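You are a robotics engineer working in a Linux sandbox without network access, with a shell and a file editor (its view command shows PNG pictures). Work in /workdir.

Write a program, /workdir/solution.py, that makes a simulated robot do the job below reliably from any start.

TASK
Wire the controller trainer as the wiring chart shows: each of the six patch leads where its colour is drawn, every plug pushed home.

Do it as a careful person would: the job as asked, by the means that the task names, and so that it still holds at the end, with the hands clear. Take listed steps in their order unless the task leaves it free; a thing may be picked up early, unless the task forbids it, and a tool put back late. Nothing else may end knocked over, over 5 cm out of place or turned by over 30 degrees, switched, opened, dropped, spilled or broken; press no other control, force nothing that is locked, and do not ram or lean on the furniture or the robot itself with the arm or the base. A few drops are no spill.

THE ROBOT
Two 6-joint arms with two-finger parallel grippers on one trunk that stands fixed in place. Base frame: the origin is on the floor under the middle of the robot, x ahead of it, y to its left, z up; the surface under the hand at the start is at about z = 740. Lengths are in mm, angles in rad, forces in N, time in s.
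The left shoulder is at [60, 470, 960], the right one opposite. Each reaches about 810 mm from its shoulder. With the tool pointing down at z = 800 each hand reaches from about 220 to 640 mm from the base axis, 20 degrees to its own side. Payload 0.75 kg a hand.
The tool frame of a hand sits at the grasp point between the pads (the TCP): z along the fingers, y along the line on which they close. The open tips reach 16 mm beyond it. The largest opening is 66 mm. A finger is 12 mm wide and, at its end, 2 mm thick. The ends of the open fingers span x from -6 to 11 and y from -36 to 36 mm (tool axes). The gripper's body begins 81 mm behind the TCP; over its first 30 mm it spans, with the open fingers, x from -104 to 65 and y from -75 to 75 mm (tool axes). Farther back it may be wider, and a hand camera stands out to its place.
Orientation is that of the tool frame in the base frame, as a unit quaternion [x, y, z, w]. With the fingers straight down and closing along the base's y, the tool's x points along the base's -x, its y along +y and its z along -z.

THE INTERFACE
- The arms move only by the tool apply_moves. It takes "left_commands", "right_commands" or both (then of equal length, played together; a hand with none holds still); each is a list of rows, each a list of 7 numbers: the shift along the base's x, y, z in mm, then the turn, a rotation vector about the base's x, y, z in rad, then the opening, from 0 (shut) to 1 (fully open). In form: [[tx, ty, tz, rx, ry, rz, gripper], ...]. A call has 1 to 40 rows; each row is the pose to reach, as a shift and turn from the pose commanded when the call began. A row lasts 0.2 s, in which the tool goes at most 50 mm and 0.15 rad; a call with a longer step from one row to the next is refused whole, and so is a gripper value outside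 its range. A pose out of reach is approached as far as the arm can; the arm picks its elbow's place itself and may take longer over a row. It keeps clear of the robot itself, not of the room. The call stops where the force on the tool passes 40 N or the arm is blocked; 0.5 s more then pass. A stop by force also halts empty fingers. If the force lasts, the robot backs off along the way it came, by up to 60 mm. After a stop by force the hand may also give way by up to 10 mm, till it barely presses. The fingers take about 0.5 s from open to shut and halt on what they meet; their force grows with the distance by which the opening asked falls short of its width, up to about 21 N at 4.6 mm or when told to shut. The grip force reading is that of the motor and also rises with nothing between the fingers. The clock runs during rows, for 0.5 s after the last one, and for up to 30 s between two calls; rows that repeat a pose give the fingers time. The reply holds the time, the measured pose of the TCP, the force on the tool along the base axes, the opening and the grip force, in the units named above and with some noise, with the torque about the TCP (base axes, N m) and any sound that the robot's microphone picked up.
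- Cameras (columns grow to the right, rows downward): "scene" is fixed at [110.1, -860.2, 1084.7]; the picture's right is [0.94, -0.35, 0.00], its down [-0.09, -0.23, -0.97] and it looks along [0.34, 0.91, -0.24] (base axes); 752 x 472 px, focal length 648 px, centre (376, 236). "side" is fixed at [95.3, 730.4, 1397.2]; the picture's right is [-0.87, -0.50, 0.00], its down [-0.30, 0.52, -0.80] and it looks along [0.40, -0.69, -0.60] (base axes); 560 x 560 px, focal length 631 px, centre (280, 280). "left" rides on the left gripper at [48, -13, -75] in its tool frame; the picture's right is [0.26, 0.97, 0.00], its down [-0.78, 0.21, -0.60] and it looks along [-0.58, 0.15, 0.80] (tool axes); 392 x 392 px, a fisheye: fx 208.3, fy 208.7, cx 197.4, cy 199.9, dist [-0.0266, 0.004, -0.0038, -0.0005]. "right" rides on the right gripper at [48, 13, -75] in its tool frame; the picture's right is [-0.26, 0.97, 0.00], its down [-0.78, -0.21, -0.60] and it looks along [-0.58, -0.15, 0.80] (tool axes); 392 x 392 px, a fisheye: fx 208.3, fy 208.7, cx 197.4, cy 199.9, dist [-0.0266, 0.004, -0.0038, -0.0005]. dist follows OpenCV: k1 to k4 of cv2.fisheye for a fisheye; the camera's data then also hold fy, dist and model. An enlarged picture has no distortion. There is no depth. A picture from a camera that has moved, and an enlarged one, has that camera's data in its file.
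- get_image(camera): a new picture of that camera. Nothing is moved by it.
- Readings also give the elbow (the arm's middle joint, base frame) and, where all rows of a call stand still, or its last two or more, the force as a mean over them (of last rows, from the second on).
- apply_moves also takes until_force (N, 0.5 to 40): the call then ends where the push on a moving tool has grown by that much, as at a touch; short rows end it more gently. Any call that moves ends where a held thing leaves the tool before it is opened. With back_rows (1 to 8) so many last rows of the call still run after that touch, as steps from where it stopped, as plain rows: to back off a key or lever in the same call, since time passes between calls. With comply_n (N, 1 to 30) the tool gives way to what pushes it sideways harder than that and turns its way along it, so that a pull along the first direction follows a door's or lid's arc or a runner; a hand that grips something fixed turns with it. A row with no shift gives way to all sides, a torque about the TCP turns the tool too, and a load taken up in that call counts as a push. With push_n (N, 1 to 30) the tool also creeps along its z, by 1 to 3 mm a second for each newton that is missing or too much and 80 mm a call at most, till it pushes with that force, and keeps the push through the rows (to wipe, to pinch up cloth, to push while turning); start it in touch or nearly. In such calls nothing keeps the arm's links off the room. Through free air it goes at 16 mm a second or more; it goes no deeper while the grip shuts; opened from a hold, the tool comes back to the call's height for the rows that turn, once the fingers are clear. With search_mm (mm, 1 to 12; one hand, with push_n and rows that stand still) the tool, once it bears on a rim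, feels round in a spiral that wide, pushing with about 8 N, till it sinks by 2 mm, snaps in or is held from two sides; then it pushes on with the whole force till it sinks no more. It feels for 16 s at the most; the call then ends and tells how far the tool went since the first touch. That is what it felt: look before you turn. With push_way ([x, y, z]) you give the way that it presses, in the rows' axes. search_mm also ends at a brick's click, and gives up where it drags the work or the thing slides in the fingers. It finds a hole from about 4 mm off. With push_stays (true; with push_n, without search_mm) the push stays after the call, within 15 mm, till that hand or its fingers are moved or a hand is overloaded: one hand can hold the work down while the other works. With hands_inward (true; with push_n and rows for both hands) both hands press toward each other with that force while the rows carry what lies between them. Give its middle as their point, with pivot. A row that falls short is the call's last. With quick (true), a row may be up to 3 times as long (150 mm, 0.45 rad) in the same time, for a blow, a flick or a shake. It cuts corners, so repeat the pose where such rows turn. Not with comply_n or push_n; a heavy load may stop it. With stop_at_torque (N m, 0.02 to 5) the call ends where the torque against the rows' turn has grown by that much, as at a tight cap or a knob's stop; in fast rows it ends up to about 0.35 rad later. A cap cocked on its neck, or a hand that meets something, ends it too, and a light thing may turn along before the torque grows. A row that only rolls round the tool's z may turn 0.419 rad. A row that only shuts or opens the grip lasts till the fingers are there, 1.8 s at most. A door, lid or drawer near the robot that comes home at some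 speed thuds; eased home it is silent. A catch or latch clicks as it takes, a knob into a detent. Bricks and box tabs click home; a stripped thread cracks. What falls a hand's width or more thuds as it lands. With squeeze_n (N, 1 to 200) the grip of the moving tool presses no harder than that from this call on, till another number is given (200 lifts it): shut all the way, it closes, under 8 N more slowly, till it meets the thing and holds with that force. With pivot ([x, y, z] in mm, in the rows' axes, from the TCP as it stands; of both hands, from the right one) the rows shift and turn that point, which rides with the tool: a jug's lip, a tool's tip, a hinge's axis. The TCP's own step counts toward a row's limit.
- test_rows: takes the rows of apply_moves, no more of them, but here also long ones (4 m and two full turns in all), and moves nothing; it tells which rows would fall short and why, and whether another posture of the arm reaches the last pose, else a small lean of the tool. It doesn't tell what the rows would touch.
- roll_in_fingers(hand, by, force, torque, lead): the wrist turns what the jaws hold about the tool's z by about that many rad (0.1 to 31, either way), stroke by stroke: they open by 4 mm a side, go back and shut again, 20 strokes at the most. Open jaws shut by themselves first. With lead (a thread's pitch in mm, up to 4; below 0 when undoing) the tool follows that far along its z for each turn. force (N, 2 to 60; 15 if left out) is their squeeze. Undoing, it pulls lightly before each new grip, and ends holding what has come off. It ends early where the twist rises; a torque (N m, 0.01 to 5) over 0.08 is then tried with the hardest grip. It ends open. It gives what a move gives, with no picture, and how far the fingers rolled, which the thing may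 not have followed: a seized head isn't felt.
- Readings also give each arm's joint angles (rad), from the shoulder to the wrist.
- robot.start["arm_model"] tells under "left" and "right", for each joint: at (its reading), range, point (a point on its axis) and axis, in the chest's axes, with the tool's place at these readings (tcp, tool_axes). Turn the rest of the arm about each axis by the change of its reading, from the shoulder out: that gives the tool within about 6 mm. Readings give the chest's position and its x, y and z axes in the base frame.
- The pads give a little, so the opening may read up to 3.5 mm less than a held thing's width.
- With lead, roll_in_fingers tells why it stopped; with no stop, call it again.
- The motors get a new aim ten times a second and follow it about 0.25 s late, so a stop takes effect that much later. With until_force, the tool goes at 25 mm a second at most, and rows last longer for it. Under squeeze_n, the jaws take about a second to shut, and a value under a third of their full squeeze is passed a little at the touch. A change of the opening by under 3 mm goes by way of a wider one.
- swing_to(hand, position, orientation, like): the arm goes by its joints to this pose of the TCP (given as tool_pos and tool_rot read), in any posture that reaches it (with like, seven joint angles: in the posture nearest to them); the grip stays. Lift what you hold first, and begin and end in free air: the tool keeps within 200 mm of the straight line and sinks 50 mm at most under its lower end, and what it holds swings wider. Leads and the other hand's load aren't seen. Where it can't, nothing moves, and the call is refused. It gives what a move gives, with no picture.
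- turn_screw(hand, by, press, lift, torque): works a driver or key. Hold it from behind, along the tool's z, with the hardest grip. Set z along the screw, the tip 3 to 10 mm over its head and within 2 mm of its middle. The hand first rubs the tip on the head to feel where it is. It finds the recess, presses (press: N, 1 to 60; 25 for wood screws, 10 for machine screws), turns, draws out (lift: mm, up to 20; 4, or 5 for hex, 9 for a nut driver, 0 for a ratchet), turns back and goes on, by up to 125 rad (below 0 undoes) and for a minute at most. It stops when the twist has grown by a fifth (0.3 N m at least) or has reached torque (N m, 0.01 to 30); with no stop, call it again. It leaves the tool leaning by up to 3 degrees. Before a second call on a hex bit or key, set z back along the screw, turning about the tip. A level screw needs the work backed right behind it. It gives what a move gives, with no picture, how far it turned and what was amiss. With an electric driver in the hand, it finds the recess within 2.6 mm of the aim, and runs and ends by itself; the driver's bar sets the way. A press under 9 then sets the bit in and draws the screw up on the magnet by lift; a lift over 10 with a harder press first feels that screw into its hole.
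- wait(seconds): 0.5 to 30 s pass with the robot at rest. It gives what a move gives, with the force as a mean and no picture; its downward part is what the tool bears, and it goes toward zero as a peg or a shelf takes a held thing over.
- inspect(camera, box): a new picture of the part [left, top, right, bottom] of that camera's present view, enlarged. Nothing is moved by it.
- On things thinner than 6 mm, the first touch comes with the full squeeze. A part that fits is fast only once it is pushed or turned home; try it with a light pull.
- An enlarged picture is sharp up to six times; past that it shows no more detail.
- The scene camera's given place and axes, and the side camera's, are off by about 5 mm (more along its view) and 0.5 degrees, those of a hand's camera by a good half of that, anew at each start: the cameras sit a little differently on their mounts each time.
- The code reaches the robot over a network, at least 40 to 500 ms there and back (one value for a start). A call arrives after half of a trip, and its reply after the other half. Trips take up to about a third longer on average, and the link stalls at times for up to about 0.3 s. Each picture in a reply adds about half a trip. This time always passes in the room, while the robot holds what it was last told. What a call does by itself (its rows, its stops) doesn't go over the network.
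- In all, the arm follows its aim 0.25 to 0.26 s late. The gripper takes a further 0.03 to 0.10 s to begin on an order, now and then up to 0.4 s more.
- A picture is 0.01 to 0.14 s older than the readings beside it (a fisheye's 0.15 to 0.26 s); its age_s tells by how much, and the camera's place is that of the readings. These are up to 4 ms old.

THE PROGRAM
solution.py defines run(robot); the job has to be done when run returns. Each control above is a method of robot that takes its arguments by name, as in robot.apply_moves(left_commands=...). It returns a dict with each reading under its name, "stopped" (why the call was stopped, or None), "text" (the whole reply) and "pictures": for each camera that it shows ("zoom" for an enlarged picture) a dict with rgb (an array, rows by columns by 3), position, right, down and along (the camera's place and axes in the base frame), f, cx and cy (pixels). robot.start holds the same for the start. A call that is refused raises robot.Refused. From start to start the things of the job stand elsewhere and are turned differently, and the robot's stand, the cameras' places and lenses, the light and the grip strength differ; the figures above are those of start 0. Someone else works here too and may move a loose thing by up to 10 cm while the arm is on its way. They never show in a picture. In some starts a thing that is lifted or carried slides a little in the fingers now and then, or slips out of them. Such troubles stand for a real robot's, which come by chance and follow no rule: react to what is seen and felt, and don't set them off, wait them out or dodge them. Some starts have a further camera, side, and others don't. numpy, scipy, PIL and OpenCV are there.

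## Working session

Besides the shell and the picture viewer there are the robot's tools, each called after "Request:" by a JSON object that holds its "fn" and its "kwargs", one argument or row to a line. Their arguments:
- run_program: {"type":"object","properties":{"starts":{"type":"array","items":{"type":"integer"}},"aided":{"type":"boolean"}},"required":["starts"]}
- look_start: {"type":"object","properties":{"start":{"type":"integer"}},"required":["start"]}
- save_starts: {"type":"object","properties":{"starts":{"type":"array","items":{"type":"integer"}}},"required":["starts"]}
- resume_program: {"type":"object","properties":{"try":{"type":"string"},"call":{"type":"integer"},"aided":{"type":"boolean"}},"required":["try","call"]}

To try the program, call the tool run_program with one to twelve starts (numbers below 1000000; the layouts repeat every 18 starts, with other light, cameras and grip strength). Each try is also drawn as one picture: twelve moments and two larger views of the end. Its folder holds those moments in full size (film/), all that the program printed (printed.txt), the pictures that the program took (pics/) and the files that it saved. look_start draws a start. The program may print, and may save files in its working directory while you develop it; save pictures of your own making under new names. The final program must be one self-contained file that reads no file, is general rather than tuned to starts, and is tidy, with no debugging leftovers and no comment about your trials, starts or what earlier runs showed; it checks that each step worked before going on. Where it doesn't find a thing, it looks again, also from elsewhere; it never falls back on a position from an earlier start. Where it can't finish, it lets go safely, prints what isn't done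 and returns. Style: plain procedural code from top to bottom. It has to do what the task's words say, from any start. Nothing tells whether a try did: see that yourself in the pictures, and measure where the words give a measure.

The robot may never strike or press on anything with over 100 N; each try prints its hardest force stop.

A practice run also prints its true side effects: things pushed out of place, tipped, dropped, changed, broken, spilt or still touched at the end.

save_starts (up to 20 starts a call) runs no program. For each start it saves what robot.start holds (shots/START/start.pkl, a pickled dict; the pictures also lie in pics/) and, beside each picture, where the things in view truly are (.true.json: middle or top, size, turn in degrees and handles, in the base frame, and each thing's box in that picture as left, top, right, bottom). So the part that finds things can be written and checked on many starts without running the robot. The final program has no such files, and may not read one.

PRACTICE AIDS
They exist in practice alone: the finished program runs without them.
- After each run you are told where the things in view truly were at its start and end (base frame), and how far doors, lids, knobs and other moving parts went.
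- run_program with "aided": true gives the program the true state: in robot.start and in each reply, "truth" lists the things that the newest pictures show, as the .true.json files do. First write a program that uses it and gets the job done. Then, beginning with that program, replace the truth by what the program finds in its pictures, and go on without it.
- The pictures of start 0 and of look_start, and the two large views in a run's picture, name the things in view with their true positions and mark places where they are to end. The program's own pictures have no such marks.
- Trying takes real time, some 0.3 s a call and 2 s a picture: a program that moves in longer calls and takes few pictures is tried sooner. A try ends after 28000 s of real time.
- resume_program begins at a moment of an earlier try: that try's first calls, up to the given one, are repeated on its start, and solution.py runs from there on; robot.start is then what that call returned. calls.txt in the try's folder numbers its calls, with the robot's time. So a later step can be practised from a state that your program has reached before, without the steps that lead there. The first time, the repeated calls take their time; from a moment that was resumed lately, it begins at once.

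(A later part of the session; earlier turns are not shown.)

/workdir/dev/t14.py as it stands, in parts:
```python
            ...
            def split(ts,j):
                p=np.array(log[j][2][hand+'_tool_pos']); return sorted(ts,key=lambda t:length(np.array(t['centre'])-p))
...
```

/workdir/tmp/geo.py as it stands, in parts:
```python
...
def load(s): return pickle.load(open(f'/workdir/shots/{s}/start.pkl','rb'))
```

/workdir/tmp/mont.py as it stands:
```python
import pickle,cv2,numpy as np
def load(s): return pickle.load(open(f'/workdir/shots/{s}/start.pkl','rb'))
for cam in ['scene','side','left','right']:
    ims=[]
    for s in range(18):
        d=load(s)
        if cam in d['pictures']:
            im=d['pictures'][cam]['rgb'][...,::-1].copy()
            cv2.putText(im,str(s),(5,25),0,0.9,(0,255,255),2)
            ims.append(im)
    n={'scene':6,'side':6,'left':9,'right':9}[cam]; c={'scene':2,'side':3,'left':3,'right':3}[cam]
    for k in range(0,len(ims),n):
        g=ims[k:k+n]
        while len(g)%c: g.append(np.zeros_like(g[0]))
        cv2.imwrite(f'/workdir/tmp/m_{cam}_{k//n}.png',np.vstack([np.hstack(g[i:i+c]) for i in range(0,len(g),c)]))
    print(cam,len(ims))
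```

```bash
cd /workdir/dev; for s in 56 57 63 64 68 70 71; do python brief.py 024_start$s | cut -c1-170 | sed 's/sweep\[[^]]*\]\?[^ ]* //g'; done
```

```text
== 024_start56
 73 +243s surveyed: 
 117 +76s yellow 0 1: c c P2(c2.4 s-33 l) c c G11.5 kSNAP
 139 +47s yellow 1 1: c P8(c4.5 s0 l) Ml115>380,161@20 c c G11.4
 180 +66s yellow 2 2: c P8(c3.2 s0 l) c c DOWN[-2.6,3.3,3.1] G10.8 kSNAP
 226 +88s black 0 3: c c P3(c0.3 s-63 r) c c G10.9 kSNAP
 246 +41s black 1 3: c19 P7(c4.0 s0 r) Mr90>392,-208@-20 c27 c24 G10.9
 267 +46s black 2 3: c P7(c6.4 s0 r) Mr115>330,-144@-80 c c G10.9
 306 +66s black 3 4: c P7(c1.8 s0 l) c c G10.9 kSNAP
 348 +69s blue 0 5: c c P1(c0.4 s-22 l) c c G10.9 kSNAP
 372 +56s blue 1 5: c9 P9(c8.0 s0 l) Ml115>323,136@60 c c G10.9
 411 +68s blue 2 6: c P9(c1.7 s0 r) c c G10.9 kSNAP
 439 +53s white 0 6: c x80..x82 c P4(c0.4 s59 r) Mr90>474,-280@-20 c c G10.9
 502 +93s white 1 7: c x87 c P4(c0.2 s-24 r) c c G10.9 kmiss kmiss kSNAP
 523 +46s white 2 7: c P11(c4.0 s0 r) Mr90>474,-280@-20 c c G10.9
 563 +64s white 3 8: c P11(c1.2 s0 r) c c G10.9 kSNAP
 586 +48s red 0 8: c c Mr90>308,-65@100 c c G10.9
 612 +55s red 1 8: c x123 c Ml90>580,243@0 c c G11.2
 653 +70s red 2 9: c c P0(c1.1 s-44 l) c c G10.9 kSNAP
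 691 +61s red 3 10: c11 P6(c0.7 s0 l) c12 c12 G11.5 kSNAP
 714 +47s green 0 10: c c Ml90>306,16@-40 c c G10.9
 739 +61s green 1 10: c c Mr90>554,-278@60 c c G10.9
 781 +70s green 2 11: c c P5(c0.2 s-59 r) c c G10.9 kSNAP
 802 +50s green 3 11: c P10(cinf s0 N) Mr115>434,-281@-20 c c G11.5
 840 +63s green 4 12: c P10(c1.6 s0 r) c c G11.5 kSNAP
== 024_start57
 73 +234s surveyed: 
 114 +64s yellow 0 1: c c P2(c1.9 s-7 l) c c G10.9 kSNAP
 155 +63s yellow 1 2: c P8(c3.2 s0 l) c c G12.2 kSNAP
 202 +81s black 0 3: c c P3(c0.5 s-24 r) c c G10.9 kSNAP
 224 +44s black 1 3: c P7(cinf s0 N) Mr130>323,-123@-80 c c G10.9
 265 +65s black 2 4: c P7(c2.5 s0 l) c c G10.9 kSNAP
 288 +44s blue 0 4: c c P1(c0.2 s47 l) Ml65>622,284@0 c c G10.9
 329 +54s blue 1 5: c c P1(c0.2 s-26 l) c c G10.9 kSNAP
 349 +42s blue 2 5: c P9(cinf s0 N) Ml90>539,238@0 c c G10.9
 388 +56s blue 3 6: c P9(c2.3 s0 l) c c G10.9 kSNAP
 414 +60s white 0 6: c c P4(c0.8 s71 r) Mr65>480,-205@0 c c G10.9
 493 +99s white 1 7: c x82 x83 c P4(c0.3 s-43 r) c c G10.9 kmiss kmiss kmiss kSNAP
 530 +52s white 2 8: c22 P11(c1.3 s0 r) c21 c23 G10.8 kSNAP
 556 +54s red 0 8: c c Mr90>288,-2@60 c c G10.9
 582 +56s red 1 8: c c Ml65>620,284@0 c c G10.9
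 628 +74s red 2 9: c c P0(c1.3 s-46 l) c c G10.9 kSNAP
 648 +42s red 3 9: c17 P6(c4.8 s0 l) Ml90>336,196@-100 c15 c15 G11.4
 686 +54s red 4 10: c P6(c0.9 s0 l) c c G10.9 kSNAP
 709 +52s green 0 10: c c Ml90>292,79@-100 c c G10.9
 736 +55s green 1 10: c c Mr90>559,-208@0 c c G10.9
 777 +62s green 2 11: c c P5(c0.3 s-83 r) c c G10.9 kSNAP
 817 +61s green 3 12: c P10(c3.5 s0 r) c c G10.9 kSNAP
== 024_start63
 71 +210s surveyed: 
 111 +62s yellow 0 1: c c P2(c0.7 s-71 l) c c G10.9 kSNAP
 131 +36s yellow 1 1: c P8(c4.7 s0 l) Ml90>443,221@0 c c G11.3
 170 +55s yellow 2 2: c P8(c1.9 s0 l) c c G10.9 kSNAP
 216 +79s black 0 3: c c P3(c0.6 s-68 r) c c G10.9 kSNAP
 231 +31s black 1 3: c P7(c6.4 s0 r) Mr115>451,-226@0 c c DOWN[-0.4,2.9,29.8] lost23.0
 256 +44s black 2 3: c P7(c6.4 s0 r) Mr90>453,-201@20 c c DOWN[3.5,-0.9,3.6] G10.9
 300 +69s black 3 4: c P7(c3.3 s0 r) c c G10.9 kSNAP
 327 +59s blue 0 4: c c P1(c0.2 s23 l) Ml65>566,262@0 c c G10.9
 367 +52s blue 1 5: c c P1(c0.2 s-27 l) c c G10.9 kSNAP
 387 +38s blue 2 5: c P9(c4.2 s0 l) Ml90>526,265@0 c c G11.3
 425 +54s blue 3 6: c P9(c3.4 s0 l) c c G10.9 kSNAP
 454 +53s white 0 6: c x85..x87 c P4(c1.2 s89 r) Mr90>490,-253@0 c c G10.9
 500 +64s white 1 7: c x92..x94 c P4(c0.2 s-33 r) c c G10.9 kSNAP
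 521 +45s white 2 7: c P11(c3.4 s0 r) Mr90>530,-256@-20 c c G10.9
 560 +58s white 3 8: c P11(c1.2 s0 r) c c G10.9 kSNAP
 586 +57s red 0 8: c c Mr90>250,64@20 c x122 G10.9
 612 +54s red 1 8: c c Ml90>566,262@-80 c c G11.3
 659 +68s red 2 9: c x128 x129 c P0(c0.2 s-32 l) c c G10.9 kSNAP
 696 +53s red 3 10: c P6(c0.2 s0 l) c c G10.9 kSNAP
 719 +47s green 0 10: c c Ml90>245,-16@-20 c c G10.9
 744 +52s green 1 10: c c Mr90>569,-260@0 c c G10.9
 785 +63s green 2 11: c c P5(c0.2 s-29 r) c c G10.9 kSNAP
 805 +36s green 3 11: c P10(c4.0 s0 r) Mr65>529,-257@-20 c c G11.3
 847 +61s green 4 12: c P10(c1.0 s0 r) c c G10.9 kSNAP
== 024_start64
 71 +233s surveyed: 
 110 +67s yellow 0 1: c c P2(c0.9 s-77 l) c c G10.8 kSNAP
 132 +53s yellow 1 1: c21 P8(c3.3 s0 l) Ml90>393,196@0 c26 c26 G11.4
 147 +24s yellow 2 1: c P8(c3.0 s0 l) c c !143the_force_on_the_tool_ DOWN[-4.1,4.8,17.1] lost24.6
 170 +50s yellow 3 1: c P8(c5.4 s0 l) Ml115>293,90@80 c c G10.8
 210 +67s yellow 4 2: c P8(c1.4 s0 r) c c G10.8 kSNAP
 265 +91s black 0 3: c c P3(c0.5 s-11 r) c c G10.8 kmiss kSNAP
 286 +49s black 1 3: c P7(cinf s0 N) Mr130>296,-109@-80 c c G10.8
 325 +67s black 2 4: c P7(c2.9 s0 l) c c G10.8 kSNAP
 350 +57s blue 0 4: c c P1(c0.5 s39 l) Ml65>513,246@-60 c c G10.8
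 394 +70s blue 1 5: c c P1(c1.4 s-37 l) c c G10.8 kSNAP
 415 +53s blue 2 5: c P9(cinf s0 N) Ml90>552,272@20 c c G10.8
 435 +39s blue 3 5: c P9(cinf s0 N) Ml115>393,221@0 c c G10.8
 457 +43s blue 4 5: c P9(c5.9 s0 l) Ml90>512,272@0 c c G11.6
 495 +65s blue 5 6: c P9(c1.6 s0 l) c c G11.6 kSNAP
 519 +48s white 0 6: c c P4(c0.8 s52 r) Mr90>556,-248@0 c c G10.8
 558 +62s white 1 7: c c P4(c0.2 s-38 r) c c G10.8 kSNAP
 580 +53s white 2 7: c P11(c3.8 s0 r) Mr90>556,-248@0 c c G10.8
 619 +65s white 3 8: c P11(c1.2 s0 r) c c G10.8 kSNAP
 642 +49s red 0 8: c c Mr90>275,-30@60 c c G10.8
 669 +56s red 1 8: c x130 x131 c Ml90>591,274@0 c c G10.8
 711 +71s red 2 9: c c P0(c0.2 s-51 l) c c G10.8 kSNAP
 734 +57s red 3 9: c P6(c3.4 s0 l) Ml115>292,170@60 c c G10.6
 771 +59s red 4 10: c P6(c2.1 s0 l) c c G10.8 kSNAP
 794 +52s green 0 10: c c Ml50>316,-150@-60 c c G10.8
 821 +71s green 1 10: c c Mr65>596,-248@0 c c G10.8
 874 +85s green 2 11: c c P5(c0.2 s-59 r) c c G10.8 kmiss kSNAP
 894 +42s green 3 11: c P10(c4.1 s0 r) Mr90>356,-250@-40 c c G11.2
 932 +58s green 4 12: c P10(c1.3 s0 r) c c G11.6 kSNAP
== 024_start68
 71 +240s surveyed: 
 112 +78s yellow 0 1: c c P2(c1.4 s-82 l) c c G10.8 kSNAP
 150 +72s yellow 1 2: c P8(c3.1 s0 l) c c G11.1 kSNAP
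 197 +95s black 0 3: c c P3(c2.6 s-22 r) c c G11.5 kSNAP
 219 +63s black 1 3: c P7(c5.9 s0 r) Mr90>289,-174@80 c c G11.3
 260 +76s black 2 4: c P7(c3.0 s0 r) c c G10.9 kSNAP
 284 +52s blue 0 4: c c P1(c0.8 s117 l) Ml90>344,142@60 c c G10.8
 324 +73s blue 1 5: c c P1(c0.6 s-11 l) c c G10.8 kSNAP
 345 +52s blue 2 5: c P9(c5.2 s0 r) Ml90>344,142@60 c c G10.9
 386 +77s blue 3 6: c P9(c2.6 s0 r) c c G10.8 kSNAP
 409 +53s white 0 6: c c P4(c0.8 s95 r) Mr90>551,-299@0 c c G10.9
 453 +75s white 1 7: c x82..x84 c P4(c0.2 s-81 r) c c G10.9 kSNAP
 474 +51s white 2 7: c P11(c4.6 s0 r) Mr90>432,-351@-20 c c G10.8
 511 +65s white 3 8: c P11(c1.4 s0 r) c c G10.9 kSNAP
 550 +107s red 0 8: c x110..x112 c54 Mr90>285,66@80 c c G10.9
 574 +63s red 1 8: c c46 Ml65>544,121@-20 c c G11.5
 639 +108s red 2 9: c c P0(c0.3 s-106 l) c c G10.8 kmiss kmiss kSNAP
 657 +44s red 3 9: c27 P6(c7.5 s0 l) Ml90>343,167@60 c28 c28 G9.5 lost9.5
 682 +68s red 4 9: c29 P6(c6.9 s0 l) Ml90>343,168@60 c35 x143 G10.8
 725 +73s red 5 10: c P6(c3.9 s0 l) c c G11.1 kSNAP
 751 +63s green 0 10: c c Ml90>283,146@-100 c c G10.9
 777 +68s green 1 10: c c Mr115>591,-298@100 c c G11.1
 826 +93s green 2 11: c c P5(c0.2 s-65 r) c c G11.1 kSNAP
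 847 +45s green 3 11: c21 P10(c4.3 s0 r) Mr90>392,-352@-20 c23 c23 G10.9
 888 +73s green 4 12: c P10(c2.5 s0 r) c c G11.5 kSNAP
== 024_start70
 67 +207s surveyed: 
 108 +69s yellow 0 1: c c P2(c0.9 s-90 l) c c G10.8 kSNAP
 129 +57s yellow 1 1: c23 P8(c3.3 s0 l) Ml90>359,242@20 c25 c24 G11.3
 167 +61s yellow 2 2: c P8(c2.4 s0 l) c c G10.9 kSNAP
 212 +88s black 0 3: c c P3(c1.4 s-99 r) c c G10.9 kSNAP
 233 +48s black 1 3: c P7(c7.6 s0 r) Mr90>395,-178@20 x38 x39 DOWN[3.5,-2.2,0.3] G11.4
 274 +70s black 2 4: c P7(c2.3 s0 r) c c G10.9 kSNAP
 301 +65s blue 0 4: c c P1(c0.2 s56 l) Ml50>399,292@20 c c G10.9
 340 +58s blue 1 5: c c P1(c0.2 s-13 l) c c G10.8 kSNAP
 361 +46s blue 2 5: c P9(c5.4 s0 l) Ml90>319,268@60 c c G10.9
 399 +64s blue 3 6: c P9(c2.7 s0 l) c c G10.9 kSNAP
 423 +53s white 0 6: c c P4(c1.5 s109 r) Mr90>355,-228@-40 c c G10.9
 470 +77s white 1 7: c x85 x86 c P4(c0.6 s-6 r) c c G10.8 kSNAP
 492 +47s white 2 7: c P11(c4.2 s0 r) Mr90>355,-228@-40 c c G11.4
 531 +63s white 3 8: c P11(c0.7 s0 r) c c G11.4 kSNAP
 555 +52s red 0 8: c c Mr50>278,193@80 c c G10.8
 584 +68s red 1 8: c x116 x117 c Ml90>518,216@-60 c c G10.9
 624 +70s red 2 9: c c10 P0(c0.2 s-122 l) c c G10.8 kSNAP
 637 +23s red 3 9: c P6(c3.7 s0 l) Ml90>399,267@0 c c regraspNone 1.5462253873649452
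 658 +50s red 4 9: c P6(c3.8 s0 l) Ml65>278,193@-100 c c G10.9
 701 +67s red 5 10: c P6(c0.2 s0 l) c c G10.9 kSNAP
 718 +36s green 0 10: c c Ml90>257,-6@-40 c c DOWN[-1.8,-1.3,17.7] lost25.7
 741 +52s green 1 10: c c Ml50>315,-177@-60 c c G10.9
 768 +68s green 2 10: c c Mr65>595,-204@0 c c G10.9
 808 +63s green 3 11: c c P5(c0.2 s-66 r) c c G10.8 kSNAP
 851 +72s green 4 12: c P10(c2.4 s0 r) c c G10.9 kSNAP
   T(-1,-2,0deg,1.7,0.52)
== 024_start71
 68 +239s surveyed: 
 111 +78s yellow 0 1: c c P2(c0.3 s-33 l) c c G10.8 kSNAP
 124 +26s yellow 1 1: c P8(c8.5 s0 l) Ml115>324,172@80 c13 x14 regraspNone 19.44225341285435
 145 +46s yellow 2 1: c P8(c8.4 s0 l) Ml115>324,172@80 c c G11.5
 186 +68s yellow 3 2: c P8(c2.0 s0 l) c c G10.8 kSNAP
 211 +57s black 0 2: c c P3(c1.1 s23 r) Mr90>324,-107@-80 c c G10.8
 251 +72s black 1 3: c c P3(c1.4 s-9 r) c c G10.8 kSNAP
 272 +48s black 2 3: c P7(cinf s0 N) Mr115>324,-107@-80 c c G10.8
 291 +35s black 3 3: c P7(c4.2 s0 l) c c G4.7 lost4.7
 315 +62s black 4 3: c P7(c5.2 s0 r) Mr90>348,-147@-40 c c G11.2
 333 +39s black 5 3: c P7(c3.2 s0 l) c c DOWN[4.4,-2.5,9.4] lost21.2
 375 +79s black 6 4: c P7(c4.4 s0 r) c c G10.8 kSNAP
 399 +47s blue 0 4: c c P1(c0.9 s60 l) Ml90>436,282@20 c c G10.8
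 441 +70s blue 1 5: c x74 c P1(c0.2 s-26 l) c c G10.8 kSNAP
 463 +50s blue 2 5: c16 P9(c9.1 s0 l) Ml90>436,282@20 c c15 G11.5
 507 +77s blue 3 6: c P9(c1.7 s0 l) c c G10.8 kSNAP
 531 +50s white 0 6: c c P4(c0.4 s99 r) Mr90>392,-193@-20 c c G10.8
 575 +70s white 1 7: c x104..x106 c P4(c0.3 s-18 r) c c G10.8 kSNAP
 597 +50s white 2 7: c P11(cinf s0 N) Mr115>348,-146@-40 c c G10.8
 639 +70s white 3 8: c P11(c2.0 s0 r) c c G10.8 kSNAP
 662 +55s red 0 8: c c Mr90>302,-71@100 c c G10.8
 689 +63s red 1 8: c c Ml90>594,293@0 c c G10.8
 730 +72s red 2 9: c c P0(c0.2 s-45 l) c c G10.8 kSNAP
 812 +123s red 3 10: c P6(c1.2 s0 l) c c G10.8 kSNAP [0.0, 0.8, [-0.5, 0. [-0.4, 0.8,  [-1
 839 +67s green 0 10: c c Ml90>295,12@-80 c c G10.8
 866 +73s green 1 10: c c Mr90>553,-230@100 c c G10.8
 924 +113s green 2 11: c x184..x187 c P5(c0.3 s-57 r) c c G10.8 kSNAP
 945 +51s green 3 11: c11 P10(c4.7 s0 r) Mr90>392,-217@-20 c14 c14 G10.8
 1122 +258s green 4 12: c P10(c1.3 s0 r) c c G11.2 kSNAP [1.3, 1.6 [-0.8, -0 [0.2, -2 -0.1]
   T(1,-0,-0deg,2.8,0.5)
```

```bash
cd /workdir/dev; cat tr2.py mont.py | head -60; for a in 62:140:155 64:132:147; do IFS=: read s x y <<< $a; awk -F'[[ ]' -v x=$x -v y=$y '$2>=x && $2<=y' /workdir/runs/024_start$s/log.txt | cut -c1-260; done
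```

```text
import sys,pickle,glob
from p1 import *
np.set_printoptions(precision=1,suppress=True,linewidth=220)
st,log=pickle.load(open(f'/workdir/runs/{sys.argv[1]}/calls.pkl','rb'))
col=sys.argv[2]
for i in range(int(sys.argv[3])-1,min(len(log),int(sys.argv[4]))):
    name,kw,r=log[i]
    h='left' if 'left_commands' in kw else 'right' if 'right_commands' in kw else None
    T=[t for t in r.get('truth',[]) if t['name']==col+' plug' and t['centre'][2]>770]
    s=' '.join(f"{np.array(t['centre']).astype(int)} t{t['tilt']} {t['foot_top_z']}" for t in T)
    if h: print(i+1,h[0],len(kw[h+'_commands']),np.array(kw[h+'_commands'][-1][:3]),np.array(r[h+'_tool_pos']),np.array(r[h+'_ft_force']).round(),r[h+'_gripper_width'],r.get('heard',''),r.get('stopped') or '',s)
import cv2,glob,numpy as np,pickle,sys
from p3 import *
ims=[]
for a in sys.argv[2:]:
    s,k=a.split(':'); run=f'/workdir/runs/{sys.argv[1]}_start{s}'
    if k.isdigit():
        view,plug,panel=pickle.load(open(f'{run}/dbg/{int(k):03d}.pkl','rb')); im=view['rgb'][...,::-1].copy(); P=[]
        if plug is not None: P=plug_outline(*plug,view['place'],57)[0][::2]
        if panel is not None: P=np.vstack([panel[0]+around(q,9)@panel[1].T for q in SOCKETS])
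        for p in (project(view,P) if len(P) else []): cv2.circle(im,tuple(np.clip(p,-999,999).astype(int)),1,(255,0,255),-1)
    else:
        im=cv2.imread(sorted(glob.glob(f'{run}/dbg/shot*{k}*'))[-1]); h,w=im.shape[:2]; im=cv2.resize(im,(392,int(392*h/w)),interpolation=cv2.INTER_AREA)[:392]; im=np.vstack([im,np.zeros((392-len(im),392,3),np.uint8)])
    cv2.putText(im,a,(3,14),0,.5,(0,255,255),1); ims.append(im)
while len(ims)%4 and len(ims)>4: ims.append(ims[0]*0)
cv2.imwrite('/workdir/tmp/a.png',np.vstack([np.hstack(ims[i:i+4]) for i in range(0,len(ims),4)]))
[140 369s] ===== yellow 1 1
[143 372s #18] confirm yellow 0.98 [420.5 130.9 745.4] 45.0 pitch -0.0 slid 0.4
[143 372s] plan yellow 8 {'left': 0.3, 'right': 0.2} 4.1 0 left [ 51. 180. -17. -19.]
[147 383s #19] confirm yellow 0.92 [419.7 131.9 745.6] 44.0 pitch 1.0 slid -0.9
[149 386s #20] confirm yellow 0.98 [420.2 131.9 745.5] 44.0 pitch -0.0 slid 0.5
[151 391s] STOPPED stopped in row 6 (left hand): the force on the tool passed its limit at 42 N (the readings are from after the stop); the commanded pose is now the measured one
[151 391s] down [-15.6   2.9  14.9] [ 0.6 -0.4  1.5] [-0.8, 1.8, 0.1] grasp [ 51. 180.  -9. -19.] 0 pinch 0 NOTE 17.7
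[151 391s] lost 21.1
[155 396s] ===== yellow 2 1
[132 353s] ===== yellow 1 1
[135 357s #15] confirm yellow 0.94 [390.7 194.8 745.2] 38.0 pitch 0.0 slid 0.3
[135 357s] plan yellow 8 {'left': 0.2, 'right': 0.2} 3.0 0 left [ 51. 180.  -9. -19.]
[139 366s #16] confirm yellow 0.94 [391.7 195.8 745.2] 38.0 pitch -0.0 slid 0.1
[141 369s #17] confirm yellow 0.96 [391.7 195.5 745.2] 39.0 pitch -0.0 slid -0.2
[143 373s] STOPPED stopped in row 6 (left hand): the force on the tool passed its limit at 43 N (the readings are from after the stop); the commanded pose is now the measured one
[143 373s] down [-4.1  4.8 17.1] [0.4 0.4 0.4] [0.2, -1.0, -1.1] grasp [ 51. 180.   0. -19.] 0 pinch 0 NOTE 12.0
[143 373s] lost 24.6
[147 377s] ===== yellow 2 1
```

```bash
cd /workdir/dev; awk -F'[[ ]' '$2>=628 && $2<=705' /workdir/runs/024_start54/log.txt | cut -c1-220;  awk -F'[[ ]' '$2>=640 && $2<=772' /workdir/runs/024_start55/log.txt | grep -v " aim " | cut -c1-240
```

```text
[628 1271s] ===== red 1 8
[631 1276s #132] confirm red 1.0 [559.5 277.7 745.1] -54.0 pitch 1.0 slid 0.3
[646 1325s #133] confirm red 0.99 [559.4 275.5 745.1] -54.0 pitch -1.0 slid 2.2
[659 1356s #134] confirm red 0.93 [332.3 495.9 745.1] 155.0 pitch -1.0 slid 1.8
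[659 1356s] plan red 0 {'left': 0.2, 'right': inf} 0.4 -56 left [ 51. 180.   0.   0.]
[663 1367s #135] confirm red 0.94 [331.7 495.3 745.2] 155.0 pitch -2.0 slid -0.2
[665 1370s #136] confirm red 0.92 [332.2 495.2 745.2] 155.0 pitch 2.0 slid -1.2
[669 1378s] down [ 0.3 -0.2  1.1] [-0.   0.2  0.2] [-0.6, -2.1, 8.6] grasp [ 51. 180.   0.   0.] 0 pinch 0 NOTE 3.1 NOTE 4.1 NOTE 3.4 NOTE 3.1
[670 1380s] grip 10.9 [27.8 -0.  32.5] 51.0
[672 1382s #137] held 0.83 0.88 [27.8 -0.6 31.5] 52.3 -1.0 24
[672 1382s] bearing left 0 0.2 -92.0 [0. 0. 0.]
[675 1391s #138] socket 0.03 0.7 [4.5 5.  3.4] [ 0.7  1.1 -1.8]
[676 1391s #139] held 0.78 0.79 [27.9 -0.2 31.4] 52.5 0.2 24
[678 1394s #140] socket 0.03 0.7 [ 12.5 -25.1 -17.4] [-4.3  0.7 -6.5]
[679 1394s #141] held 0.77 0.75 [27.9 -0.2 31.3] 52.6 -0.0 24
[681 1398s #142] held 0.73 0.82 [28.3 -0.4 30.1] 53.2 -0.2 24
[682 1398s #143] tipping [0.89, 0.4, 0.54, 0.58, 0.58, 0.55, 0.54, 0.6, 0.53, 0.49]
[682 1398s] bearing left 0 0.3 -69.0 [0. 0. 0.]
[685 1404s #144] socket 0.09 0.6 [ 2.4 -9.7 -6.7] [-1.6  0.2  1.3]
[686 1404s #145] held 0.74 0.81 [28.3 -0.2 30. ] 53.4 0.6 24
[688 1407s #146] socket 0.12 0.7 [-12.8  24.2  15.1] [ 3.  -1.5  2.5]
[689 1407s #147] held 0.75 0.76 [28.3 -0.4 30. ] 53.2 -0.3 24
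[690 1411s] move left [ 51. 180.   0.   0.] [332.6 162.1 744.8] -100.0 []
[693 1425s] laid 10.9 [329.3 163.1 748.4]
[698 1431s] ===== red 2 8
[700 1436s #148] tracked [-4.7 18.7  1.4] [ 0.4 -0.  -7.9] 5.4 0.78
[703 1440s #149] confirm red 0.96 [320.1 160.  748.5] -83.0 pitch 15.0 slid 2.3
[643 1214s #134] confirm red 0.96 [589.7 284.4 748. ] -64.0 pitch 11.0 slid -0.2
[645 1216s #135] confirm red 0.98 [590.1 284.5 748.1] -64.0 pitch 11.0 slid -0.3
[647 1221s] down [ 0.7  0.  -1.3] [-0.1  0.2  0. ] [-1.4, -0.5, 1.5] grasp [ 51. 180.   0.   0.] 0 pinch 0 NOTE 1.9 NOTE 1.0
[648 1222s] grip 11.2 [28.5  0.  29.4] 51.0
[650 1225s #136] held 0.59 0.89 [35.4  0.4 32.4] 52.2 1.2 24
[650 1225s] bearing left 0 0.2 -110.0 [0. 0. 0.]
[654 1240s #137] socket 1.0 5.7 [ 0.7  0.7 -1.6] [-0.4 -0.2  0.2]
[655 1240s #138] held 0.78 0.86 [35.4  0.3 32.4] 52.2 1.1 24
[657 1243s #139] socket 1.0 3.4 [ 0.4  1.7 -1.4] [-0.2 -0.4  0.2]
[658 1243s #140] held 0.62 0.65 [35.5  0.5 32.4] 52.2 1.3 24
[660 1245s #141] socket 0.94 2.5 [ 0.   1.5 -0.9] [-0.3 -0.2  0.2]
[665 1252s #142] socket 0.94 2.7 [ 0.3  1.9 -1.4] [-0.2 -0.3  0.2] NOTE [0.2, 0.8, -1.1] NOTE (7, [-0.2, -0.1, -0.1]) NOTE (0, [-0.2, -0.2, -0.1])
[666 1252s #143] held 0.8 0.8 [35.5  0.6 32.3] 52.2 1.2 24
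[666 1252s] contact -1.1 [ 0.5 -0.1  0. ]
[666 1252s] peck miss [ 0.9  0.6 -0.7] 10.9 drift [ 0.1 -0.1 -1.1] stray [-0.2  0.4  0.2]
[669 1256s #144] socket 1.0 2.7 [ 0.2  1.8 -1. ] [-0.2 -0.2  0.3]
[675 1264s #145] socket 0.94 2.6 [ 0.3  1.4 -1.3] [-0.4 -0.3  0.1] NOTE [0.4, 0.6, 0.1] NOTE (8, [0.1, -0.3, -0.6]) NOTE (0, [0.1, -0.5, -0.5])
[676 1264s #146] held 0.82 0.76 [35.4  0.7 32.3] 52.2 1.4 24
[676 1264s] contact -1.1 [ 0.3 -0.4  0. ]
[676 1264s] peck miss [ 0.6  0.7 -0.1] 10.9 drift [ 0.1 -0.1 -1.1] stray [-0.4  0.7  0.5]
[679 1268s #147] socket 0.94 2.6 [ 0.1  1.6 -1.2] [-0.3 -0.2  0.2]
[685 1276s #148] socket 0.91 2.4 [ 0.2  1.9 -1.2] [-0.2 -0.3  0.2] NOTE [0.1, 0.6, -0.1] NOTE (10, [-0.3, -0.8, -0.5]) NOTE (0, [-0.3, -1.0, -0.5])
[686 1276s #149] held 0.77 0.85 [35.4  0.7 32.2] 52.3 1.4 24
[686 1276s] contact -2.2 [ 0.   0.1 -0. ]
[686 1276s] peck miss [ 1.4  0.8 -0.6] 10.9 drift [ 0.2 -0.3 -2.1] stray [-0.6  0.6  0.7]
[689 1280s #150] socket 0.94 2.2 [ 0.3  1.5 -1.4] [-0.3 -0.3  0.3]
[695 1288s #151] socket 0.91 2.6 [ 0.2  1.6 -1.3] [-0.3 -0.3  0.2] NOTE [0.8, 1.9, 0.2] NOTE (10, [-0.1, -0.1, -0.3]) NOTE (0, [0.0, -0.3, -0.2])
[696 1288s #152] held 0.77 0.76 [35.3  0.7 32.2] 52.3 1.2 24
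[696 1288s] contact -2.2 [1.8 1.  0. ]
[696 1288s] peck miss [ 1.2  2.1 -0.1] 10.9 drift [ 0.2 -0.3 -2.2] stray [-0.6  1.4  0.7]
[699 1293s #153] socket 0.97 2.5 [-0.   1.9 -1.1] [-0.1 -0.2  0.2]
[704 1299s #154] socket 0.94 2.4 [ 0.3  2.1 -1.2] [-0.2 -0.3  0.2] NOTE [0.5, 0.7, 0.0] NOTE (10, [-0.2, -0.3, -0.5]) NOTE (0, [0.1, -0.6, -0.4])
[705 1299s #155] held 0.66 0.82 [35.2  0.6 32.1] 52.3 0.9 24
[705 1299s] contact -2.7 [-1.2 -1.5 -0. ]
[705 1299s] peck miss [ 1.3  0.9 -0.4] 10.9 drift [ 0.3 -0.4 -2.7] stray [-0.6  1.1  0.7]
[708 1304s #156] held 0.63 0.74 [35.8  0.6 30.4] 53.3 1.6 24
[709 1304s #157] tipping [0.76, 0.25, 0.49, 0.4, 0.75, 0.75, 0.55, 0.71, 0.67, 0.59]
[709 1304s] bearing left 0 0.3 -87.0 [0. 0. 0.]
[712 1310s #158] socket 1.0 4.1 [ 0.1  1.6 -1.1] [-0.  -0.3  0.1]
[713 1310s #159] held 0.64 0.67 [35.9  0.6 30.4] 53.3 1.5 24
[715 1312s #160] socket 1.0 2.5 [ 0.1  1.7 -1.3] [-0.  -0.3  0.2]
[716 1312s #161] held 0.63 0.65 [35.8  0.7 30.3] 53.3 1.8 24
[718 1315s #162] socket 1.0 1.9 [-0.4  2.3 -0.9] [ 0.1 -0.4  0.3]
[725 1324s #163] socket 0.94 1.8 [-0.1  2.1 -1.4] [-0.1 -0.7  0.3] NOTE [0.9, -0.1, -0.9] NOTE (7, [-0.2, 0.0, -0.1]) NOTE (0, [0.0, 0.1, -0.1])
[726 1324s #164] held 0.73 0.77 [35.7  0.4 30.3] 53.3 1.3 24
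[726 1324s] contact -1.0 [-0.8  0.2 -0. ]
[726 1324s] peck miss [ 0.6 -0.3 -0.6] 10.9 drift [ 0.1 -0.1 -1. ] stray [-0.3 -0.   0.4]
[729 1328s #165] socket 0.97 1.7 [-0.2  2.  -1. ] [-0.  -0.2  0.2]
[734 1335s #166] socket 0.94 1.8 [-0.2  1.7 -1.2] [-0.3 -0.9  0.2] NOTE [0.5, 0.1, -0.2] NOTE (8, [-0.1, 0.0, -0.3]) NOTE (0, [0.1, -0.1, -0.1])
[735 1335s #167] held 0.76 0.82 [35.7  0.3 30.3] 53.3 1.3 24
[735 1335s] contact -1.1 [0.1 0.2 0. ]
[735 1335s] peck miss [ 0.4  0.2 -0. ] 10.9 drift [ 0.1 -0.1 -1.1] stray [-0.3  0.1  0.4]
[738 1339s #168] socket 1.0 1.7 [-0.2  1.8 -1.2] [-0.1 -0.4  0.1]
[744 1347s #169] socket 0.94 1.8 [-0.   2.  -1.1] [-0.2 -0.8  0.2] NOTE [0.2, 1.6, 0.2] NOTE (10, [-0.3, 0.0, -0.3]) NOTE (0, [-0.1, 0.0, -0.1])
[745 1347s #170] held 0.74 0.82 [35.7  0.4 30.3] 53.3 1.4 24
[745 1347s] contact -1.2 [1.3 0.3 0. ]
[745 1347s] peck miss [ 0.5  1.3 -0. ] 10.9 drift [ 0.1 -0.2 -1.2] stray [-0.2  0.9  0.3]
[748 1351s #171] socket 1.0 1.6 [-0.2  1.9 -1.1] [-0.1 -0.6  0. ]
[754 1359s #172] socket 0.91 1.7 [-0.1  1.3 -1.3] [-0.6 -1.5  0.1] NOTE [1.5, 0.9, 0.1] NOTE (10, [-0.1, 0.0, -0.2]) NOTE (0, [0.1, 0.0, 0.0])
[755 1359s #173] held 0.66 0.78 [35.7  0.4 30.2] 53.3 1.2 24
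[755 1359s] contact -0.5 [ 0.   0.7 -0. ]
[755 1359s] peck miss [0.9 1.  0.4] 10.9 drift [ 0.  -0.1 -0.4] stray [-0.6  0.9  0.8]
[758 1363s #174] socket 0.94 1.6 [-0.2  1.9 -0.8] [ 0.1 -0.4 -0.2]
[762 1368s #175] socket 0.94 1.8 [-0.   1.4 -1.5] [-0.3 -1.   0.1] NOTE [1.0, 1.6, -0.0] NOTE (10, [-0.3, 0.3, -0.8]) NOTE (0, [-0.1, 0.4, -0.7])
[763 1368s #176] held 0.7 0.84 [35.7  0.6 30.2] 53.5 1.8 24
[763 1368s] contact -0.5 [ 0.3 -0.7  0. ]
[763 1368s] peck miss [-0.  1. -0.] 10.9 drift [ 0.  -0.1 -0.5] stray [-0.4  0.9  0.5]
[765 1374s] move left [ 51. 180.   0.   0.] [262.8 137.7 745.2] -100.0 []
[767 1386s] laid 10.9 [260.7 141.  751.2]
[772 1391s] ===== red 2 8
```

```bash
cd /workdir/dev; python mont.py 024 55:136 55:142 55:143 55:146 55:149 55:155 55:167 55:176 62:20 64:17 54:side_red0 54:side_red1; python tr2.py 024_start62 yellow 146 153;  python tr2.py 024_start64 yellow 138 145; python tr2.py 024_start54 red 603 630 | cut -c1-200
```

```text
146 l 7 [ 15.5  -2.9 -15.1] [370.8 126.5 781.9] [-1.  2. -0.] 20.1   [513 -42 805] t0 [776.0, 833.0]
148 l 7 [ 16.7  -9.1 -14.9] [384.7 117.1 769.1] [-8.  6.  7.] 17.7   [513 -42 805] t0 [776.0, 833.0]
150 l 2 [0. 0. 0.] [384.4 117.8 769. ] [-13.  12.  10.] 19.0   [513 -42 805] t0 [776.0, 833.0]
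151 l 8 [ 18.2   9.  -13.2] [389.3 117.8 763.6] [-1.  2.  0.] 21.1  stopped in row 6 (left hand): the force on the tool passed its limit at 42 N (the readings are from after the stop); the commanded pose is now the measured one [515 -44 805] t0 [776.0, 833.0]
152 l 9 [-24.9  -7.5  42.4] [365.7 108.6 805.1] [ 1. -3. -1.] 23.1   [515 -44 805] t0 [776.0, 833.0]
138 l 7 [  8.8  -1.6 -16.8] [366.6 193.1 802.4] [ 0.  0. -1.] 22.6   [488  35 805] t1 [776.0, 833.0]
140 l 7 [  8.8  -2.  -20.6] [375.  193.  780.5] [-2.  2. -1.] 22.6   [488  35 805] t1 [776.0, 833.0]
142 l 2 [0. 0. 0.] [375.7 192.4 781.3] [-1.  2. -1.] 25.6   [488  35 805] t1 [776.0, 833.0]
143 l 8 [  8.1   1.2 -16.9] [377.5 194.9 774.5] [ 0. -1. -1.] 24.6  stopped in row 6 (left hand): the force on the tool passed its limit at 43 N (the readings are from after the stop); the commanded pose is now the measured one [488  35 805] t1 [776.0, 833.0]
144 l 10 [-13.1  -4.2  49.4] [363.8 189.6 827.9] [ 1. -2.  0.] 26.4   [488  35 805] t1 [776.0, 833.0]
603 r 14 [ -4.9   5.4 155.2] [307.7 -56.1 961.6] [ 0.  1. -0.] 22.8   
606 r 14 [ 186.  -202.8   -1.4] [ 493.7 -259.2  963.8] [-6. -3. -2.] 22.8   
609 r 17 [-165.5 -194.    57.9] [ 329.1 -453.7 1030.1] [-0. -1.  1.] 22.8   
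610 l 2 [0. 0. 0.] [ 326.5  456.3 1035.9] [-1.  1. -0.] 25.8   
611 l 27 [ -27.8 -510.8 -221. ] [297.8 -50.9 803.4] [ 1. -2. -2.] 25.8   
612 l 6 [  2.9 -11.9  -6.5] [299.9 -60.8 795.6] [-2.  2.  0.] 25.8   
614 l 7 [  4.2 -12.4 -15.9] [305.6 -72.3 778.4] [ 1. -0.  0.] 25.8   
616 l 8 [  1.1 -11.7 -15.2] [304.8 -84.7 761.6] [-1.  1.  1.] 25.8   
617 l 5 [1.9 0.7 1.6] [307.1 -84.1 762.1] [ 2. -3. -1.] 25.8   
618 l 6 [-0.6  0.1 -7.9] [307.7 -83.3 757.2] [ 1. -1. -0.] 25.8   
619 l 2 [0. 0. 0.] [307.3 -83.5 757.3] [ 1. -1.  0.] 10.9   
620 l 8 [ 0.8  0.3 54.9] [309.  -83.7 807.5] [ 2. -2.  0.] 10.9   [311 -81 797] t90 [791.0, 803.0]
621 l 40 [250.2 368.  -17.2] [559.6 279.  809.8] [ 0. -0.  2.] 10.9   [555 279 793] t87 [785.0, 800.0]
622 l 4 [ 3.4 -2.4 11.3] [559.1 279.1 807.8] [-3.  2. -0.] 10.9   [555 279 791] t87 [783.0, 799.0]
623 l 10 [  3.7   2.6 -43.3] [562.5 279.2 765.8] [ 4. -3. -1.] 10.9   
624 l 2 [0. 0. 0.] [562.5 279.4 765.7] [ 0. -0. -1.] 22.9   
625 l 10 [ -3.7 -16.2  48.4] [559.7 265.3 810.7] [ 2. -1. -0.] 22.9   
629 l 18 [  5.   38.  144.4] [569.8 299.8 955.1] [ 3. -1.  0.] 22.9   
```

View /workdir/tmp/a.png

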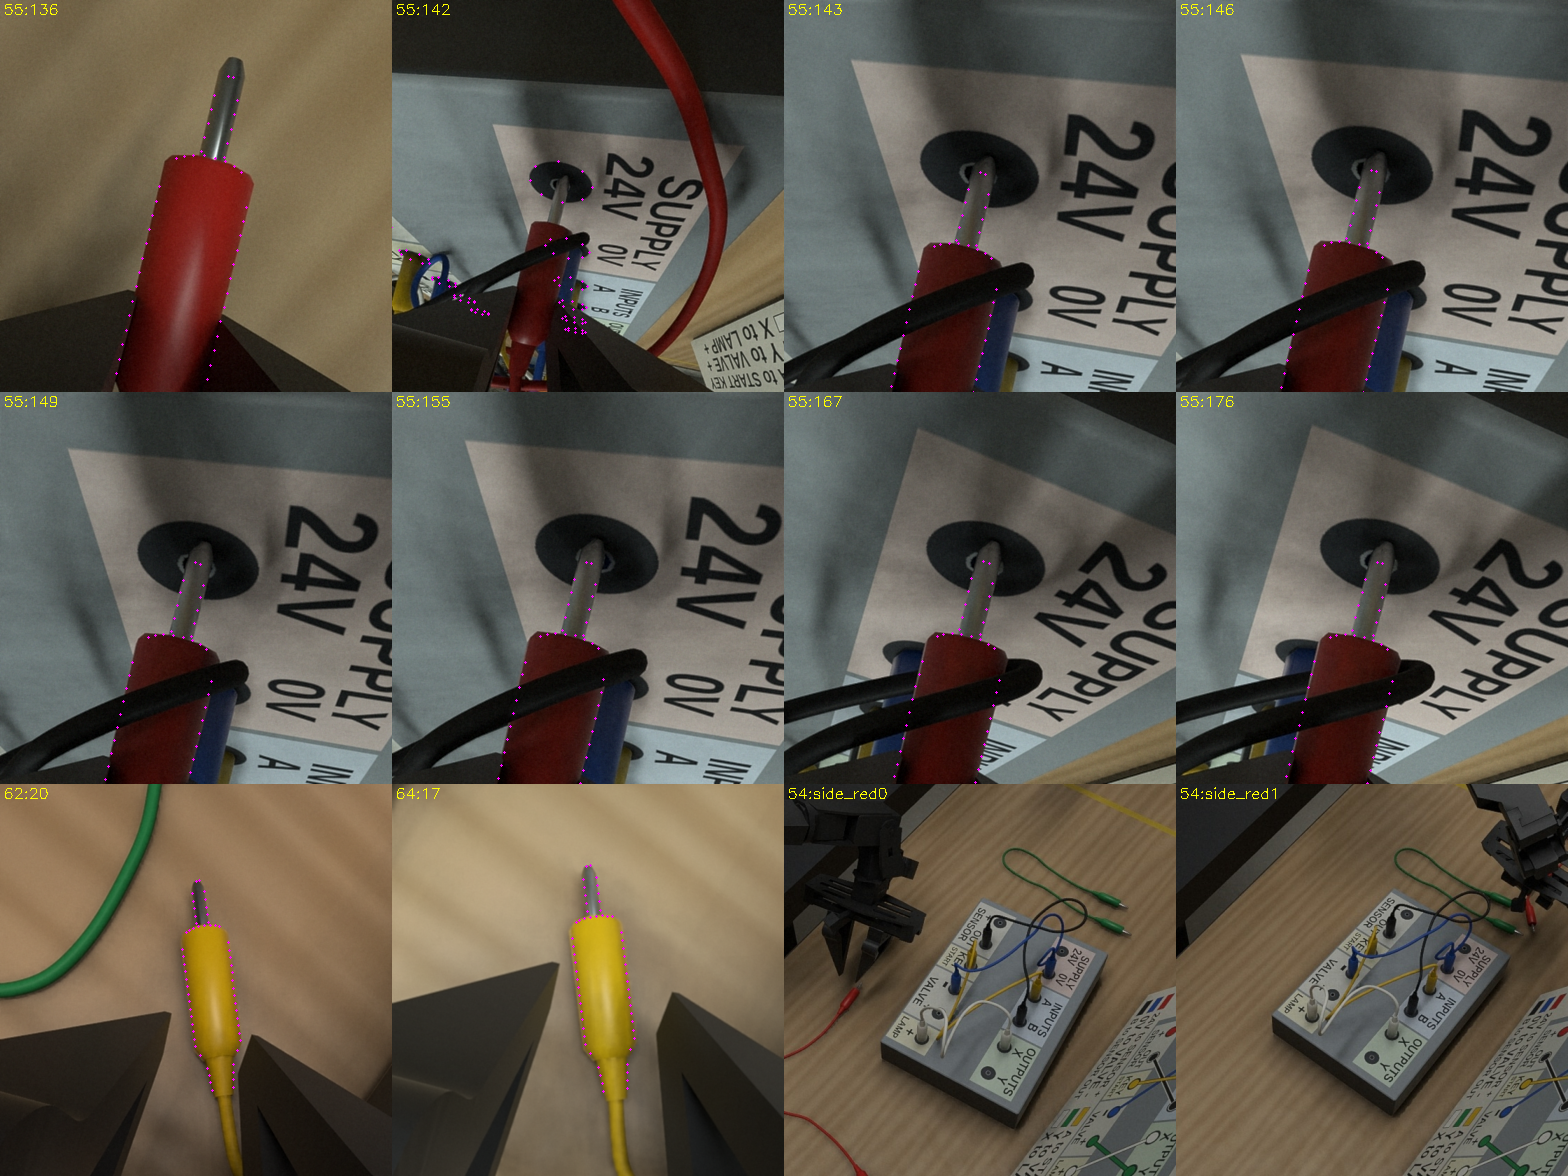

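```bash
cd /workdir/dev; cat > k4.py <<'EOF'
# per approach: true tilt of the held plug, and pecks
import re,glob,pickle,sys,numpy as np
out=[]
for run in sys.argv[1:]:
  for d in sorted(glob.glob(f'/workdir/runs/{run}_start*')):
    st,calls=pickle.load(open(d+'/calls.pkl','rb')); cur=None; held=[]; colour=None
    for l in open(d+'/log.txt'):
        m=re.match(r'\[(\d+) (\d+)s(?: #(\d+))?\] (\w+|=====)(.*)',l)
        if not m: continue
        n=int(m[1]); w=m[4]
        if w=='confirm': colour=m[5].split()[0]
        if w=='grip': held=[]
        if w=='held': held.append(int(m[3]))
        if w=='bearing': cur=dict(run=d,hand=m[5].split()[0],socket=int(m[5].split()[1]),colour=colour,first=held[-1],views=[],pecks='',tilt=None); out.append(cur)
        if w=='held' and cur and not cur['pecks'] and len(cur['views'])<2 and int(m[3])!=cur['first']:
            cur['views'].append(int(m[3])); r=calls[n-1][2]; p=np.array(calls[n-2][2].get(cur['hand']+'_tool_pos',calls[n-3][2].get(cur['hand']+'_tool_pos',[0,0,0])))
            T=[t for t in r.get('truth',[]) if t['name']==f'{colour} plug' and t['centre'][2]>815 and np.linalg.norm(np.array(t['centre'])-p)<60]
            if T: cur['tilt']=T[0]['tilt']
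        if w=='peck' and cur: cur['pecks']+=m[5].split()[0][0]
        if w in('=====','move'): cur=None
pickle.dump(out,open('/workdir/tmp/appr.pkl','wb'))
from collections import defaultdict
D=defaultdict(list)
for o in out: D[o['tilt'] if o['tilt'] is not None else -1].append(o['pecks'] or '-')
for t in sorted(D): print(t,len(D[t]),' '.join(sorted(D[t],key=len)[::-1])[:200])
EOF
python k4.py 023 024
```

```text
-1 78 mmmmj mmmmS mmmmm mmmmm mmmmm mmmS mmmS mmS mmS mmS mmS mS mS mS mS S S S S S S S S S S S S S S S S S S S S - - - - - - - - - - - - - - - - - - - - - - S S S S S S S S S S S S S S S S S S S S S
0 66 mmmmS mmmmm mmmS mmS mmS mmS mS S S S S S S S S S S S S S S S S S S S S S S S S S - S S S S S S S S S S S S S S S S S S S S S S S S S S S S S S S S S
1 150 mmmmm mmmmm mmmmS mmmmm mmmmm mmmmj mmmmS mmmS mmmS mmS mmS mmS mmS mmS mmS mmS mmS mS mS mS mS mS mS mS mS mS mS mS S S S S S S S S S S S S S S S S S S - - - - - - - - - S S S S S S S S S S S S S S S
2 21 mmS mS mS S S - S S S S S S S S S S S S S S S
3 11 mS mS S S S S S S S S S
4 9 mmS mmS mS mS - - S S S
5 5 mmmmm jjS mmS S S
6 2 mS S
7 3 mmmmS mmmmm mmmmm
9 1 mmmmS
13 1 mmmmm
16 1 mmmmm
18 1 -
```

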